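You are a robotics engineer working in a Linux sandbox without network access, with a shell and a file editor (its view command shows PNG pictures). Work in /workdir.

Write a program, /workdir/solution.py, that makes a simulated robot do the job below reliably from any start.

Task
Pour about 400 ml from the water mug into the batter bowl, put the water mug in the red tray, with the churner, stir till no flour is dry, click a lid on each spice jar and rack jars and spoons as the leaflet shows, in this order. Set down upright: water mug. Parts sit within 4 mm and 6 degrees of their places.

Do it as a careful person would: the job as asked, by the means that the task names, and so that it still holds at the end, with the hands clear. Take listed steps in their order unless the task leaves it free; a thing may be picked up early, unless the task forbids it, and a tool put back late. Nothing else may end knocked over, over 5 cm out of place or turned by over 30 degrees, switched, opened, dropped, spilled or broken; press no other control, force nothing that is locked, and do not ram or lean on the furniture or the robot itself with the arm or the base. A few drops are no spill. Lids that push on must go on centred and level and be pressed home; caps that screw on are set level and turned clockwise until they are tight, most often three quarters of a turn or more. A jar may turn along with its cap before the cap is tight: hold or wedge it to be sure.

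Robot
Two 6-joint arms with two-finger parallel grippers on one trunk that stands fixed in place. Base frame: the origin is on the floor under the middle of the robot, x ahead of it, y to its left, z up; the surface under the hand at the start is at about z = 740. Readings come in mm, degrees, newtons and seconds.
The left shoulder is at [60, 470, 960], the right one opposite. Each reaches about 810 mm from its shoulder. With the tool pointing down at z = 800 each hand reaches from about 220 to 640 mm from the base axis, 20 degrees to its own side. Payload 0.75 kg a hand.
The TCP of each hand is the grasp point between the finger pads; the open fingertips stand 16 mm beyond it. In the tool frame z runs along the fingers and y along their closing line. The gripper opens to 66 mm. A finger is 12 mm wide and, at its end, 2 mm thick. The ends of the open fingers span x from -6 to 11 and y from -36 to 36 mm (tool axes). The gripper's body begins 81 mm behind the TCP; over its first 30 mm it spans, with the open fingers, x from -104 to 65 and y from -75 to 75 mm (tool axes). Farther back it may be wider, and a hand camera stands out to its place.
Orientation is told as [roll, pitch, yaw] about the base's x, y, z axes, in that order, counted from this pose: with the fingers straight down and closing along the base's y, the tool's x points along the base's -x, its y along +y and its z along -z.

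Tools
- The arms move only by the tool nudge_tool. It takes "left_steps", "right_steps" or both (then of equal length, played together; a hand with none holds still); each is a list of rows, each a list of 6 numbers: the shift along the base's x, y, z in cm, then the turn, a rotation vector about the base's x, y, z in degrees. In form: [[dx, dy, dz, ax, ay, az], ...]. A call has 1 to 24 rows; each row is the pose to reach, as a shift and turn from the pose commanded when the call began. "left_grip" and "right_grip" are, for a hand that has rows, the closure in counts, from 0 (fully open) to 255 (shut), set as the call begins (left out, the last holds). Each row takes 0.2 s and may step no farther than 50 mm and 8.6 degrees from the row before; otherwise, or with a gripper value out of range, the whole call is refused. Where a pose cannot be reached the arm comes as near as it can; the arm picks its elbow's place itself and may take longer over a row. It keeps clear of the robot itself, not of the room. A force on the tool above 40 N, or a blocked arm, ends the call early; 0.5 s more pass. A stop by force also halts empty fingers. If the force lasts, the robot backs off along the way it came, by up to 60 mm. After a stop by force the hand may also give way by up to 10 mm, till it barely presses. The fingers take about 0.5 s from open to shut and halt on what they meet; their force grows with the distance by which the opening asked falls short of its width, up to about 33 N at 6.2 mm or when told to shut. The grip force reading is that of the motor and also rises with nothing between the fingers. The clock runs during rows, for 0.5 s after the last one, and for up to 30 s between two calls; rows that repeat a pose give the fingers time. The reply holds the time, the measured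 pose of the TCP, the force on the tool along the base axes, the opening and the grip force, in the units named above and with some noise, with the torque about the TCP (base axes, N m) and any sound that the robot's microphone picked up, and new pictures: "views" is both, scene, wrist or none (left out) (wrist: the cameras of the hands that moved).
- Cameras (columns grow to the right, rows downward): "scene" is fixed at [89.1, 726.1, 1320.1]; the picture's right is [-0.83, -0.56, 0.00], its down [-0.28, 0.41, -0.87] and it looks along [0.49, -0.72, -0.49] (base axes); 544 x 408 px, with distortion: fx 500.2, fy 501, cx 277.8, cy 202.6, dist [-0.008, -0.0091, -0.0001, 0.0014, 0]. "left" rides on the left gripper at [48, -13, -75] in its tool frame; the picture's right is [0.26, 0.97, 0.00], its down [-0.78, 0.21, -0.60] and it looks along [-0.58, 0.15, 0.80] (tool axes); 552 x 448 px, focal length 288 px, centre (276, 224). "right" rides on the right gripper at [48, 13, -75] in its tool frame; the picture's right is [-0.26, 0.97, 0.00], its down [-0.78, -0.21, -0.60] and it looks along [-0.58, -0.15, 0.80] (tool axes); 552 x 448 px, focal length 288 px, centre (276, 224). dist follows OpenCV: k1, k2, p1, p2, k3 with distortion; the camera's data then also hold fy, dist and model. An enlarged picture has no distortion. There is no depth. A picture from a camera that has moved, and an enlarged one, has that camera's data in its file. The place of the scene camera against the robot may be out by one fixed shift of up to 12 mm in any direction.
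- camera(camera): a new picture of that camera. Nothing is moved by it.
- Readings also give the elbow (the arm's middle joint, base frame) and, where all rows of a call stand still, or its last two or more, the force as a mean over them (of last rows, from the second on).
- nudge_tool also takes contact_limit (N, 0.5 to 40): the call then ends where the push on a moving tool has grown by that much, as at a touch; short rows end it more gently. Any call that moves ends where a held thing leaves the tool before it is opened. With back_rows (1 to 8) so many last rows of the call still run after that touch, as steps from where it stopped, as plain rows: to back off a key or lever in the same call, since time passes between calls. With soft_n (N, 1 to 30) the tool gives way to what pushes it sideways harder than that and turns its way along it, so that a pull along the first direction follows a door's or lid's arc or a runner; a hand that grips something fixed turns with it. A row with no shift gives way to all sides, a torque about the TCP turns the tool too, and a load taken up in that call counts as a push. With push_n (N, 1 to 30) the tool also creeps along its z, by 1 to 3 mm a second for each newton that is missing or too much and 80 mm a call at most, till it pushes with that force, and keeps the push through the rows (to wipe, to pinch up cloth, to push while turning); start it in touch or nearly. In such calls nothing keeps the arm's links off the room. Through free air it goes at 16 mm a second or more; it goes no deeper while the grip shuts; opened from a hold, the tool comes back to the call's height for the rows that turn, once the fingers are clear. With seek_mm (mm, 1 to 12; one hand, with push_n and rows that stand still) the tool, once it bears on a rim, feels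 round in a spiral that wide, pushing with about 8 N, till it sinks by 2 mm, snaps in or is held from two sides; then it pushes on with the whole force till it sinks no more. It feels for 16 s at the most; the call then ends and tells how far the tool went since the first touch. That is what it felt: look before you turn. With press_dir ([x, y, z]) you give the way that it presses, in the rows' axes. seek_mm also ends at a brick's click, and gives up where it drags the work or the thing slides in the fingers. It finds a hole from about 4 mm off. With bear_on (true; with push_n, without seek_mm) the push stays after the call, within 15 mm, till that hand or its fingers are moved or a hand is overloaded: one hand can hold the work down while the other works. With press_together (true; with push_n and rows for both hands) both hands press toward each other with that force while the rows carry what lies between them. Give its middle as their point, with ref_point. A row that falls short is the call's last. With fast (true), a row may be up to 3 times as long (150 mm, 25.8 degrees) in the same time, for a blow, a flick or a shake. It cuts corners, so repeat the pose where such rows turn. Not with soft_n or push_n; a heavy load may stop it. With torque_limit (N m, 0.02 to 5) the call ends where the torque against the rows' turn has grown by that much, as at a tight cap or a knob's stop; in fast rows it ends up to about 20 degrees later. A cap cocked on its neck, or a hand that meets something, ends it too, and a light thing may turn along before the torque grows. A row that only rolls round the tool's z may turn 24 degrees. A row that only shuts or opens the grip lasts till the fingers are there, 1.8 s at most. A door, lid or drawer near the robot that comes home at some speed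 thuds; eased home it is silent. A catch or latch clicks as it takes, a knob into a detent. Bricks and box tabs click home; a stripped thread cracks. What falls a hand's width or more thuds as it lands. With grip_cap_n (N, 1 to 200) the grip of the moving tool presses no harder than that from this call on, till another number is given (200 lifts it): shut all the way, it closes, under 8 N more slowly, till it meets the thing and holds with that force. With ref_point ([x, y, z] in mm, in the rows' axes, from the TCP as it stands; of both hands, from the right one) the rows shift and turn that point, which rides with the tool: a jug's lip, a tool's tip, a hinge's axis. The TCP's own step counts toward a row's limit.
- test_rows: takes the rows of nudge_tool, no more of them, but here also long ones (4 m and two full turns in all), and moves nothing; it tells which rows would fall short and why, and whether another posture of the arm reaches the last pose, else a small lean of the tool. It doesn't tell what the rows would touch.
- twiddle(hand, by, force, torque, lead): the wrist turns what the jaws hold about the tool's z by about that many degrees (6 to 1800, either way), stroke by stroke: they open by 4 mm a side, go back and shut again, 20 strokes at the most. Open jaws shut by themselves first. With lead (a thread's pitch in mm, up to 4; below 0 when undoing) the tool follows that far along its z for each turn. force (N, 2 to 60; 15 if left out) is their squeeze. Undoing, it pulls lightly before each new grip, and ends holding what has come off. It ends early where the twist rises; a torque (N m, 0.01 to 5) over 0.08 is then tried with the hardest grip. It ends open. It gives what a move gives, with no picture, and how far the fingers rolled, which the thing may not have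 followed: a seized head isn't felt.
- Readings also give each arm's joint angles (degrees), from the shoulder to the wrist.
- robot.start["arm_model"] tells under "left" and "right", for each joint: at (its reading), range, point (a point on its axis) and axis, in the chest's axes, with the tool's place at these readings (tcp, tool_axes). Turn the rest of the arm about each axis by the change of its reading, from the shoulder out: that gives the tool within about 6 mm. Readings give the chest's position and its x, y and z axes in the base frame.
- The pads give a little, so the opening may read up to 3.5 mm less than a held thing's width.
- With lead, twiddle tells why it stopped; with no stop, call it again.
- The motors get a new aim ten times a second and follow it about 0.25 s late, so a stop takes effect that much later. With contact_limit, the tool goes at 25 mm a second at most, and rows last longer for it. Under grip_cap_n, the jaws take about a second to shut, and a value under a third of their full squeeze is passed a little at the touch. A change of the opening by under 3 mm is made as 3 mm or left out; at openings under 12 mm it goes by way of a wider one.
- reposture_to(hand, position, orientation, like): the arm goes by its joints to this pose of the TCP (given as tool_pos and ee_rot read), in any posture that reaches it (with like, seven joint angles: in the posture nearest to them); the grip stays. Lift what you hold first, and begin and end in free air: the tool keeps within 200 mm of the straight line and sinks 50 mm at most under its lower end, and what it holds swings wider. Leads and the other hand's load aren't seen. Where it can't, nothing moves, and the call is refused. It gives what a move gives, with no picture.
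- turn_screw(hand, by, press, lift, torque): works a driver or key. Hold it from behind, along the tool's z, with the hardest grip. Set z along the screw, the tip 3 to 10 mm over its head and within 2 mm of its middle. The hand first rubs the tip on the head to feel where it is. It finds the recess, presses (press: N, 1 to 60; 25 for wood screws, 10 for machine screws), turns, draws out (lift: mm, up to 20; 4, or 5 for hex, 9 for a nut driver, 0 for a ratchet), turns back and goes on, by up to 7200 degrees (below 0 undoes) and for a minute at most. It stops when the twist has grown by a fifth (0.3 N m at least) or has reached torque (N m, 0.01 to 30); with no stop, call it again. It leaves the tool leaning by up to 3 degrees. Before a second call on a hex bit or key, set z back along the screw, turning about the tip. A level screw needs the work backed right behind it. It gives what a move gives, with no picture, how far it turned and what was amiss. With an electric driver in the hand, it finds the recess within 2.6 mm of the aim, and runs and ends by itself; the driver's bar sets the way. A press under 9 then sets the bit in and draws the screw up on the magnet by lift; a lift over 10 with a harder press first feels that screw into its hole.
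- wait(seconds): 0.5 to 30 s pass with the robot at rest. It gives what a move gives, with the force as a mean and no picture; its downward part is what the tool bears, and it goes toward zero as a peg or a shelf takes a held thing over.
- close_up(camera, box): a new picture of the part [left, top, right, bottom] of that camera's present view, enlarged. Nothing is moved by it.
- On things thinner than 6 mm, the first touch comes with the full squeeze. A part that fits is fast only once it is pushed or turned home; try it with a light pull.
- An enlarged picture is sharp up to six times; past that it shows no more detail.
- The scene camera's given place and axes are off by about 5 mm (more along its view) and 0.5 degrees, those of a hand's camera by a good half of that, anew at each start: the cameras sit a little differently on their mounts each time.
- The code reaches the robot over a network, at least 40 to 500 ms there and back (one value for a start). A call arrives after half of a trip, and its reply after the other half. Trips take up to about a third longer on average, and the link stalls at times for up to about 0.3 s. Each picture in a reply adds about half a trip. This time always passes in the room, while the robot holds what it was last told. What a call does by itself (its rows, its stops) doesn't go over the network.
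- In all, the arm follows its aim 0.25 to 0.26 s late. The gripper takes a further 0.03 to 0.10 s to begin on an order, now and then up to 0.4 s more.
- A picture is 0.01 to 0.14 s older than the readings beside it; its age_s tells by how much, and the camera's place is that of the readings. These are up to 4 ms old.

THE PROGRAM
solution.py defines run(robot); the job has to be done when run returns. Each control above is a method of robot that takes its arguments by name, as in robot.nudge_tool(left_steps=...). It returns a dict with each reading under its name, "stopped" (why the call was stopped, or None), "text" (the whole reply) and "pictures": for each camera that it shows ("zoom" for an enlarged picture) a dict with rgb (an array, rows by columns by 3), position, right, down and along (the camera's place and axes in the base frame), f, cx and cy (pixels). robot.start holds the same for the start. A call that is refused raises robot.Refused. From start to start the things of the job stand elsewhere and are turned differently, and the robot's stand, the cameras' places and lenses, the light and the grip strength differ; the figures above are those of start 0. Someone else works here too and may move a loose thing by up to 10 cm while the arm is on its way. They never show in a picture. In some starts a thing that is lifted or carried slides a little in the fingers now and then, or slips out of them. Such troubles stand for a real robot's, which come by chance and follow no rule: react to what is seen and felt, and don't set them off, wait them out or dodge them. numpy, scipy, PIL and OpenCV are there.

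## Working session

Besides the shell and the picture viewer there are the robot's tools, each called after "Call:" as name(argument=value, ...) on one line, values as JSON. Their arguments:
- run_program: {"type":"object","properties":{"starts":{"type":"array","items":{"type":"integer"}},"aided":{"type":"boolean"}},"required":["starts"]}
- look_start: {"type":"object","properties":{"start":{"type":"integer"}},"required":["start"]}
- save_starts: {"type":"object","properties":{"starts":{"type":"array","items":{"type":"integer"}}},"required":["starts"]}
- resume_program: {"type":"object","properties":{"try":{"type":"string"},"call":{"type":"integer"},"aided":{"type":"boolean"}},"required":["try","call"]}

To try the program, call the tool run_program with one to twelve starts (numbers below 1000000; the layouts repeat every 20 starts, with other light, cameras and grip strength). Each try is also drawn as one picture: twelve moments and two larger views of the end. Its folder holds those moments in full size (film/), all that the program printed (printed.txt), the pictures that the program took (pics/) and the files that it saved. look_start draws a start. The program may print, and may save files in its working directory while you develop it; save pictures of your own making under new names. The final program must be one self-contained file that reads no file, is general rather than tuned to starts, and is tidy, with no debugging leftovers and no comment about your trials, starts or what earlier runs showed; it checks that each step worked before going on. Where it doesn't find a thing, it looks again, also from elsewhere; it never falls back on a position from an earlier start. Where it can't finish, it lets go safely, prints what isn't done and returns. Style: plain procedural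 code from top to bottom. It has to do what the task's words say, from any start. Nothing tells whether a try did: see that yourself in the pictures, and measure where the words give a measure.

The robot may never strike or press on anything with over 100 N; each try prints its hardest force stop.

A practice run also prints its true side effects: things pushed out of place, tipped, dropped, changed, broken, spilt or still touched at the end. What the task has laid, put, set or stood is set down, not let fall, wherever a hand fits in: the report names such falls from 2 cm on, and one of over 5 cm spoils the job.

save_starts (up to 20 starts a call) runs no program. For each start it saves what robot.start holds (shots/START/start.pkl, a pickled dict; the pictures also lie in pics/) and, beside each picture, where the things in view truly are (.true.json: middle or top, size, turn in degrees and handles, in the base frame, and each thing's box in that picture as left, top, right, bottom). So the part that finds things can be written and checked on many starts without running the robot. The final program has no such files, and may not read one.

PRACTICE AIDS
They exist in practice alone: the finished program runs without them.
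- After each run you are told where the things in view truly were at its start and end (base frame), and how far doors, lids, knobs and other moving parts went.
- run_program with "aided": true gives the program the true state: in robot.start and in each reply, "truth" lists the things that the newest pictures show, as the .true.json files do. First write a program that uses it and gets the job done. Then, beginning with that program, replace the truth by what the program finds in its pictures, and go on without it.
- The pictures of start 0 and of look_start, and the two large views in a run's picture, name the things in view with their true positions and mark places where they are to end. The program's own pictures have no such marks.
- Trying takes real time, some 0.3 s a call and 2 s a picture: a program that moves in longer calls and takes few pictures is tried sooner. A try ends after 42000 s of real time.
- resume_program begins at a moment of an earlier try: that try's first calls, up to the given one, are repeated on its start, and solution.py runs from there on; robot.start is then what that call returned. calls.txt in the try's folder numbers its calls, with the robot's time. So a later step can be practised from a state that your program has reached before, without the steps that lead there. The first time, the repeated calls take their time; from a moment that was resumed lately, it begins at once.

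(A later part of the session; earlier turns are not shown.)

```bash
cd /workdir && ls && wc -l parts/*.py && cat parts/a_head.py parts/b_arm.py
```

```text
dev_switch
exp
old3
old4
old5
old6
old7
old8
parts
pics
runs
shots
solution.py
start0
tools
view
    75 parts/a_head.py
   271 parts/b_arm.py
   179 parts/c_view.py
   466 parts/d_things.py
    75 parts/dbg.py
   311 parts/e_plan.py
   346 parts/f_hands.py
   225 parts/g_batter.py
   247 parts/h_spices.py
    68 parts/i_run.py
  2263 total
"""Pour, stir, close the spice jars and fill the rack.

Lengths are in mm and angles in degrees, in the robot's base frame.
"""
from itertools import islice, product
from types import SimpleNamespace as Record

import cv2
import numpy as np
from scipy.spatial.transform import Rotation

TABLE = 740.0
UP = np.array([0.0, 0.0, 1.0])

state = Record()


class Trouble(Exception):
    """A step did not work out."""


# ---------------------------------------------------------------- geometry

def rot_z(angle):
    c, s = np.cos(np.radians(angle)), np.sin(np.radians(angle))
    return np.array([[c, -s, 0], [s, c, 0], [0, 0, 1]])


def rot_y(angle):
    c, s = np.cos(np.radians(angle)), np.sin(np.radians(angle))
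    return np.array([[c, 0, s], [0, 1, 0], [-s, 0, c]])


def turn(vector):
    return Rotation.from_rotvec(vector, degrees=True).as_matrix()


def turn_vector(matrix):
    return Rotation.from_matrix(matrix).as_rotvec(degrees=True)


def heading(vector):
    return np.degrees(np.arctan2(vector[1], vector[0]))


def direction(angle):
    return rot_z(angle)[:, 0]


def wrap(angle, period=360):
    return (angle + period / 2) % period - period / 2


def length(vector):
    return np.linalg.norm(vector, axis=-1)


def unit(vector):
    return vector / np.maximum(length(vector), 1e-9)[..., None]


def at(place, height):
    """The point this high above the table over a place."""
    return np.array([place[0], place[1], TABLE + height])


def apart(a, b):
    return float(np.hypot(a[0] - b[0], a[1] - b[1]))


def slopes(function, x, step):
    """A function's value and its Jacobian by finite differences."""
    value = function(x)
    return value, np.array([(function(x + d) - value) / step for d in np.eye(len(x)) * step]).T


# -------------------------------------------------------------- kinematics

SHOULDER = {'left': np.array([60.0, 470, 960]), 'right': np.array([60.0, -470, 960])}
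SIDE = {'left': -1, 'right': 1}
OTHER = {'left': 'right', 'right': 'left'}
UPPER_ARM, ELBOW_BEND, FOREARM, HAND = 305.85, 11.227, 300.0, 199.8
JOINT_MIN = np.array([-170, -100, 19, -170, -100, -170])
JOINT_MAX = np.array([170, 68, 172, 170, 122, 170])
POINTING_DOWN = np.diag([-1.0, 1, -1])
FULL_GAP, FULL_SQUEEZE = 66.0, 200


def tool_axes(azimuth, tilt=0, roll=0):
    """Tool axes: tilted from straight down toward the azimuth, then rolled about the fingers."""
    return rot_z(azimuth) @ rot_y(-tilt) @ POINTING_DOWN @ rot_z(roll)


def links(hand, q):
    """Elbow, wrist and tool axes of the nominal arm."""
    waist = rot_z(SIDE[hand] * q[0])
    elbow = SHOULDER[hand] + waist @ rot_y(q[1] + ELBOW_BEND)[:, 2] * UPPER_ARM
    forearm = waist @ rot_y(q[1] + q[2])
    axes = forearm @ rot_z(SIDE[hand] * q[3]) @ rot_y(q[4]) @ rot_z(SIDE[hand] * q[5])
    return elbow, elbow + forearm[:, 2] * FOREARM, axes


def nominal_pose(hand, q):
    _, wrist, axes = links(hand, q)
    return wrist + axes[:, 2] * HAND, axes


def nominal_joints(hand, point, axes, near):
    """Elbow-up joint angles for a pose, with the wrist nearest to `near`."""
    side = SIDE[hand]
    wrist = point - axes[:, 2] * HAND - SHOULDER[hand]
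    bend = np.arccos(np.clip((wrist @ wrist - UPPER_ARM ** 2 - FOREARM ** 2) / (2 * UPPER_ARM * FOREARM), -1, 1))
    lift = np.degrees(np.arctan2(np.hypot(wrist[0], wrist[1]), wrist[2])
                      - np.arctan2(FOREARM * np.sin(bend), UPPER_ARM + FOREARM * np.cos(bend)))
    bend = np.degrees(bend)
    m = (rot_z(heading(wrist)) @ rot_y(lift + bend)).T @ axes
    choices = [np.array([side * heading(wrist), lift - ELBOW_BEND, bend + ELBOW_BEND,
                         side * heading(s * m[:, 2]), s * np.degrees(np.arccos(np.clip(m[2, 2], -1, 1))),
                         side * heading([-s * m[2, 0], s * m[2, 1]])]) for s in (1, -1)]
    return min(choices, key=lambda q: abs(q[3] - near[3]))


def tool_pose(hand, q=None, errors=None):
    """Where the tool truly is. The errors: joint offsets, shift and tilt of the arm's base."""
    arm = state.arms[hand]
    errors = arm.errors if errors is None else errors
    point, axes = nominal_pose(hand, (arm.q if q is None else q) + errors[:6])
    tilt = turn([errors[9], errors[10], 0])
    return SHOULDER[hand] + errors[6:9] + tilt @ (point - SHOULDER[hand]), tilt @ axes


def joints_for(hand, point, axes, near=np.zeros(6)):
    """The joint readings at which the tool truly has this pose."""
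    errors = state.arms[hand].errors
    back = turn([errors[9], errors[10], 0]).T
    point = SHOULDER[hand] + back @ (point - SHOULDER[hand] - errors[6:9])
    return nominal_joints(hand, point, back @ axes, near) - errors[:6]


def within_limits(q):
    return bool(np.all(q > JOINT_MIN) and np.all(q < JOINT_MAX))


def azimuth_to(hand, place):
    return heading(np.asarray(place)[:2] - SHOULDER[hand][:2])


def nearer_hand(place):
    return min(SIDE, key=lambda hand: apart(SHOULDER[hand], place))


# ------------------------------------------------------------------ motion

JOINT_PLAY = np.array([0.15, 0.8, 0.35, 0.17, 0.3, 0.17])
JOINT_STIFFNESS = np.array([2.0, 5.5, 5.5, 1.5, 1.9, 1.0])  # N m per degree
JOINT_STILL = np.array([0.03, 0.08, 0.05, 0.07, 0.07, 0.2])


def sag(hand, q):
    """How far the shoulder and elbow give under the arm's own weight."""
    elbow, wrist, axes = links(hand, q)
    e, w, t = [(p - SHOULDER[hand]) @ direction(SIDE[hand] * q[0]) / 1000
               for p in (elbow, wrist, wrist + 90 * axes[:, 2])]
    beyond_elbow = 7.8 * 0.55 * (w - e) + 7.4 * (t - e)
    return np.array([0, 0.15 * (beyond_elbow + (7.8 * 1.7 + 7.4) * e), 0.06 * beyond_elbow, 0, 0, 0])


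def read_pose(reply, hand):
    axes = Rotation.from_euler('xyz', reply[hand + '_ee_rot'], degrees=True).as_matrix() @ POINTING_DOWN
    return np.array(reply[hand + '_tool_pos'], float), axes


def take_readings(reply):
    state.snaps += 'snap' in reply['text'].partition('heard')[2]
    for hand, arm in state.arms.items():
        arm.q = np.array(reply[hand + '_joint angles'], float)[[0, 1, 3, 4, 5, 6]]
        finer = nominal_joints(hand, *read_pose(reply, hand), arm.q)
        arm.q = np.where(abs(finer - arm.q) < 0.12, (finer + arm.q) / 2, arm.q)
        arm.gap = float(reply[hand + '_finger_gap'])
    return reply


def in_steps(poses):
    """The poses after the first, with more put in wherever a step is too long for one row."""
    steps = []
    for (point, axes), (next_point, next_axes) in zip(poses, poses[1:]):
        spin = turn_vector(next_axes @ axes.T)
        count = int(max(length(next_point - point) / 47, length(spin) / 8.2)) + 1
        steps += [(point + t * (next_point - point), turn(t * spin) @ axes) for t in np.arange(1, count + 1) / count]
    return steps


def command(hand, aims, gap=None, **options):
    """Send joint aims as rows, and the opening of the fingers with them."""
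    arm = state.arms[hand]
    poses = in_steps([arm.aim] + [nominal_pose(hand, q) for q in aims])
    if gap is not None:
        options[hand + '_grip'] = int(round(255 * (1 - np.clip(gap / FULL_GAP, 0, 1))))
    for first in range(0, len(poses), 24):
        (point, axes), part = arm.aim, poses[first:first + 24]
        options[hand + '_steps'] = [np.r_[(p - point) / 10, turn_vector(r @ axes.T)].tolist() for p, r in part]
        try:
            reply = take_readings(state.robot.nudge_tool(**options))
        except state.robot.Refused as refusal:
            raise Trouble('a move of the %s arm was refused: %s' % (hand, refusal))
        arm.aim = read_pose(reply, hand) if reply['stopped'] else part[-1]
        arm.aim_q = nominal_joints(hand, *arm.aim, arm.q)
        arm.adrift = arm.adrift or bool(reply['stopped']) or 'out of reach' in reply['text']
        if reply['stopped']:
            break
    return reply


def fix_aim(hand, point, axes):
    """Rows count from the last commanded pose, which a stop leaves unsure: command a known one."""
    arm = state.arms[hand]
    angles = Rotation.from_matrix(axes @ POINTING_DOWN).as_euler('xyz', degrees=True)
    try:
        take_readings(state.robot.reposture_to(hand=hand, position=point.tolist(), orientation=angles.tolist(),
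                                               like=np.insert(arm.q, 2, 0).tolist()))
    except state.robot.Refused:
        return
    arm.aim, arm.aim_q = (point, axes), nominal_joints(hand, point, axes, arm.q)
    arm.lag, arm.adrift = np.array([-JOINT_PLAY, JOINT_PLAY]), False


def follow(hand, path, in_touch=False, since=None):
    """Run through joint readings, leading each joint by the lag it shows in its direction of travel.

    That direction is judged from the present readings, or from `since` where a move is made in steps.
    """
    arm = state.arms[hand]
    for first in range(0, len(path), 23):
        start = anchor = arm.q if since is None else since
        aim, sense, aims = arm.aim_q, np.zeros(6), []
        for q in path[first:first + 23]:
            moves = abs(q - anchor) > JOINT_STILL
            sense = np.where(moves, np.sign(q - anchor), sense)
            anchor = np.where(moves, q, anchor)
            lead = np.where(sense > 0, arm.lag[1], arm.lag[0]) - sag(hand, q)
            aim = np.where(sense != 0, q + lead, aim)
            aims.append(aim)
        reply = command(hand, aims + [aim])
        if reply['stopped']:
            raise Trouble('the %s arm was stopped: %s' % (hand, reply['stopped']))
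        if not in_touch:
            miss = np.clip(q - arm.q, -0.8, 0.8) * (sense != 0)
            weight = np.where(abs(q - start) > 1, 0.5, 0.7)
            arm.lag += weight * miss * np.array([np.where(sense < 0, 1, 0.4), np.where(sense > 0, 1, 0.4)])
            play = np.clip((arm.lag[1] - arm.lag[0]) / 2, 0.6 * JOINT_PLAY, 1.6 * JOINT_PLAY)
            arm.lag = arm.lag.mean(0) + [-play, play]


def eased(count):
    t = np.arange(1, count + 1) / count
    return t * t * (3 - 2 * t)


def row_count(hand, path, speed):
    poses = [nominal_pose(hand, q) for q in path]
    way = sum(max(length(b[0] - a[0]) / 24, length(turn_vector(b[1] @ a[1].T)) / 4.2)
              for a, b in zip(poses, poses[1:]))
    return int(np.ceil(way / speed)) + 1


def swing(hand, goal, speed=1.0):
    """Move evenly in joint space."""
    start = state.arms[hand].q
    count = row_count(hand, np.linspace(start, goal, 7), speed)
    follow(hand, [start + t * (goal - start) for t in eased(count)])


def joint_path(hand, poses, near):
    """Joint readings for a run of tool poses, each next to the one before."""
    path = [near]
    for point, axes in poses:
        path.append(joints_for(hand, point, axes, path[-1]))
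    return path[1:]


def straight_path(hand, point, axes, shares):
    start, start_axes = tool_pose(hand)
    spin = turn_vector(axes @ start_axes.T)
    return joint_path(hand, [(start + t * (point - start), turn(t * spin) @ start_axes) for t in shares], state.arms[hand].q)


def slide(hand, point, axes, speed=1.0, in_touch=False):
    """Move the tool along a straight line, unless that would flip the wrist."""
    count = row_count(hand, straight_path(hand, point, axes, np.linspace(0, 1, 4)), speed)
    path = straight_path(hand, point, axes, eased(count))
    if abs(path[-1][3]) > 100:
        swing(hand, joints_for(hand, point, axes), speed)
    else:
        follow(hand, path, in_touch)


def step_to(hand, point, axes, in_touch=False, since=None):
    follow(hand, [joints_for(hand, point, axes, state.arms[hand].q)], in_touch, since)


def settle(hand, point, axes, across, height, offset=np.zeros(3), way=UP):
    """Correct until a point of the tool, given by its offset, is where this pose puts it.

    The miss is judged in height and across a line that rises along `way`. Sticky joints get more leeway.
    """
    for leeway in (1, 1, 1.2, 1.4, 1.7, 2, 2.3, 2.6):
        now, now_axes = tool_pose(hand)
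        miss = now + now_axes @ offset - point - axes @ offset
        if length(miss - miss[2] * way) < leeway * across and abs(miss[2]) < leeway * height:
            return
        if leeway > 1.2 and miss[2] > 7:
            state.arms[hand].adrift = True
            raise Trouble('something is under the %s hand' % hand)
        step_to(hand, point, axes)


def set_gap(hand, gap, squeeze=FULL_SQUEEZE):
    """Work the fingers, the arm at rest."""
    command(hand, [state.arms[hand].aim_q] * (4 if squeeze == FULL_SQUEEZE else 7), gap=gap, grip_cap_n=squeeze)


def bear_down(hand, force, rest):
    """Push straight down at the TCP, by aiming each joint beyond the aim `rest` that it had at the touch."""
    arm = state.arms[hand]
    levers = slopes(lambda q: nominal_pose(hand, q)[0], arm.q, 0.01)[1]
    goal = rest + np.degrees(levers.T @ (-force * UP)) / 1000 / JOINT_STIFFNESS
    command(hand, [arm.aim_q + t * (goal - arm.aim_q) for t in (0.3, 0.6, 0.85, 1, 1, 1)])


def start_arms(robot):
    state.robot, state.snaps = robot, 0
    state.arms = {hand: Record(errors=np.zeros(17), lag=np.array([-JOINT_PLAY, JOINT_PLAY]), load=None, adrift=True,
                               table_colour=np.array([-0.19, -0.13, 5.0])) for hand in SIDE}
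    take_readings(robot.start)
    for hand, arm in state.arms.items():
        point, axes = read_pose(robot.start, hand)
        arm.lens = robot.start['pictures'][hand]
        arm.mount = (axes.T @ (arm.lens['position'] - point), axes.T @ camera_axes(arm.lens))
        arm.aim, arm.aim_q = (point, axes), arm.q
        fix_aim(hand, point + 10 * UP, POINTING_DOWN)


def camera_axes(picture):
    u, _, v = np.linalg.svd(np.c_[picture['right'], picture['down'], picture['along']])
    return u @ v
```

```bash
cd /workdir; cat tools/mk.sh; cat exp/dry.py; cat parts/dbg.py
```

```text
#!/bin/bash
cd /workdir; cat parts/[a-z]_*.py parts/dbg.py "$@" > solution.py; python -c "import solution"
# dry variant: the mug is only measured, the churner stays above the flour
SWITCH = open('/workdir/dev_switch').read()
def pour():
    D('water', water_in_mug()); s = mug_stance(); D('mug stance', S(s), s.nearer); look_at_tray()
def swirl(hand):
    follow(hand, joint_path(hand, stir_poses(hand, [(56, a, 110) for a in np.arange(0, 720, 360 / 14)]), state.arms[hand].q), in_touch=True)
_dry = dry_flour
def dry_flour(hand): _dry(hand); return 0


# ---- development harness
import pickle, time, traceback, os, sys
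np.set_printoptions(precision=1, suppress=True, linewidth=200)
LOG = []
DBG = open('dbg.txt', 'w', buffering=1) if os.getcwd().startswith('/workdir/runs') else sys.stdout
def D(*a): print('[%d]' % getattr(getattr(state, 'robot', None), 'n', 0), *['%.1f' % x if isinstance(x, (float, np.floating)) else x for x in a], file=DBG)
class Proxy:
    def __init__(s, r, n=0): s._r = r; s.start = r.start; s.Refused = r.Refused; s.n = n; s.truth = []; s.last = None; s.t = 0
    def __getattr__(s, name):
        f = getattr(s._r, name)
        def g(**k):
            if s.n > 1500: raise RuntimeError('call cap')
            try: r = f(**k)
            except s.Refused as e: s.n += 1; D('REFUSED', name, str(e)[:200]); LOG.append((name, k, None)); raise
            s.n += 1; d = dict(r); s.t = r.get('t', s.t)
            if 'left_tool_pos' in r: s.last = r
            if r.get('truth') and d.get('pictures'): s.truth = r['truth']
            if d.get('pictures'):
                d['pictures'] = {c: dict(p, rgb=cv2.imencode('.png', np.ascontiguousarray(p['rgb']))[1]) for c, p in d['pictures'].items()}
            extra = [l for l in r['text'].split('\n') if not l.startswith(('t:', 'left_', 'right_', 'chest', 'picture', 'truth', 'left joints', 'right joints', 'stops so far')) and l.strip()]
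            if extra and name != 'camera' and name != 'close_up': D('TEXT', ' / '.join(extra)[:300])
            LOG.append((name, k, d)); return r
        return g
def dump(): pickle.dump((dict(state.robot.start), LOG), open('log.pkl', 'wb'))
def checkpoint(tag):
    d = {k: v for k, v in vars(state).items() if k not in ('robot',)}
    pickle.dump((state.robot.n, d), open('ck_%d.pkl' % state.robot.n, 'wb'))
def restore(robot, path):
    n, d = pickle.load(open('/workdir/runs/' + path + '.pkl', 'rb')); vars(state).update(d); state.robot = Proxy(robot, n)
def F(h): return np.array(state.robot.last[h + '_wrist_force'])
def S(s): return '%s tilt%d sw%d c%.1f r%d' % (s.hand[0], np.degrees(np.arccos(-s.hold.axes[2, 2])) + .5, wrap(forward(work_pose(s)[1]) - azimuth_to(s.hand, s.site.origin)), s.cost, apart(s.site.origin, SHOULDER[s.hand]))
def TR(thing):
    w = {'capped': thing.name, 'jar': thing.name}.get(thing.kind, thing.kind); T = [t for t in state.robot.truth if w in t['name'] and 'centre' in t]
    if not T: return ''
    t = min(T, key=lambda t: apart(t['centre'], thing.origin)); return 'TRUE %s yaw %s tilt %s z %s' % (t['centre'], t['yaw'], t.get('tilt'), t.get('foot_top_z'))
def hook(name, before=None, after=None):
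    f = globals()[name]
    def g(*a, **k):
        pre = before(*a, **k) if before else None
        r = f(*a, **k)
        if after: after(pre, r, *a, **k)
        return r
    globals()[name] = g
def rel(s, o): p, a = held_pose(s.hand); return np.r_[(p - o) @ rot_z(s.yaw), np.degrees(a[:2, 2] @ rot_z(s.yaw)[:2, :2])]
_sight = sight
def sight(view, thing, spread, reaches=(8, 4, 2.5), *a):
    fit = _sight(view, thing, spread, reaches, *a)
    if reaches[0] > 8: D('  sight', thing.name, fit and 'match %.2f shown %.2f' % (fit.match, fit.shown), fit and to_local(thing, fit.origin), fit and turn_vector(thing.axes.T @ fit.axes), 'd', length(view.place - thing.origin))
    return fit
hook('match_rim', None, lambda p, r, v, o, *a: D('  rim', r[0], r[1] - o))
hook('water_line', None, lambda p, r, v, m: D('  level', r[0], '%.3f' % r[1], water_up_to(r[0])))
hook('grip', lambda t, s: D('GRIP', t.name, S(s)), lambda p, r, t, s: D('  gap', state.arms[s.hand].gap, 'off', state.arms[s.hand].grasp.origin + s.hold.axes.T @ s.hold.point, F(s.hand)))
hook('hover', lambda s, o, h: D('PUT', state.arms[s.hand].load.name, S(s)))
hook('lower', lambda s, o, a, b: rel(s, o), lambda p, r, s, o, a, b: D('  lower', a, b, p, '->', rel(s, o), F(s.hand)))
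hook('bear_down', None, lambda p, r, h, f, rest: D('  bear', f, tool_pose(h)[0][2] - TABLE, F(h), state.arms[h].gap))
hook('dry_flour', None, lambda p, r, h: D('  dry %.4f' % r))
hook('find_in', None, lambda p, r, v: D('FIND', len(v), [(t.name, t.status) for t in state.things if t.status in ('lost', 'missing')]))
hook('inspect', None, lambda p, r, h, t, *a: D('  seen', t.name, t.origin[:2], yaw_of(t), TR(t)))
hook('survey', None, lambda p, r: D('SURVEY', [(t.name, t.status) for t in state.things if t.status != 'known'], [a.errors[:6] for a in state.arms.values()]))
hook('attempt', lambda w, *a: (checkpoint(w), D('=====', w, 'sim', state.robot.t, 'cpu', time.process_time())))
hook('push', lambda t, l: (t.origin.copy(), yaw_of(t), D('PUSH', t.name, len(l), l[0], l[-1], TR(t))), lambda p, r, t, l: D('  pushed', t.name, p[0][:2], p[1], '->', t.origin[:2], yaw_of(t), TR(t)))
hook('probe', None, lambda p, r, s, m: D('  probe', r, rel(s, m), F(s.hand)))
_print = print
def print(*a, **k):
    if 'file' in k: return _print(*a, **k)
    D('!!!', *a)
    if a[0].startswith(('Not', 'All')): _print(*a)
_run = run
def run(robot):
    try: main(robot)
    except Exception: D(traceback.format_exc()[-1200:]); _print('CRASH')
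    D('END sim', state.robot.t, 'cpu', time.process_time()); dump()
def main(robot): _run(Proxy(robot))
```

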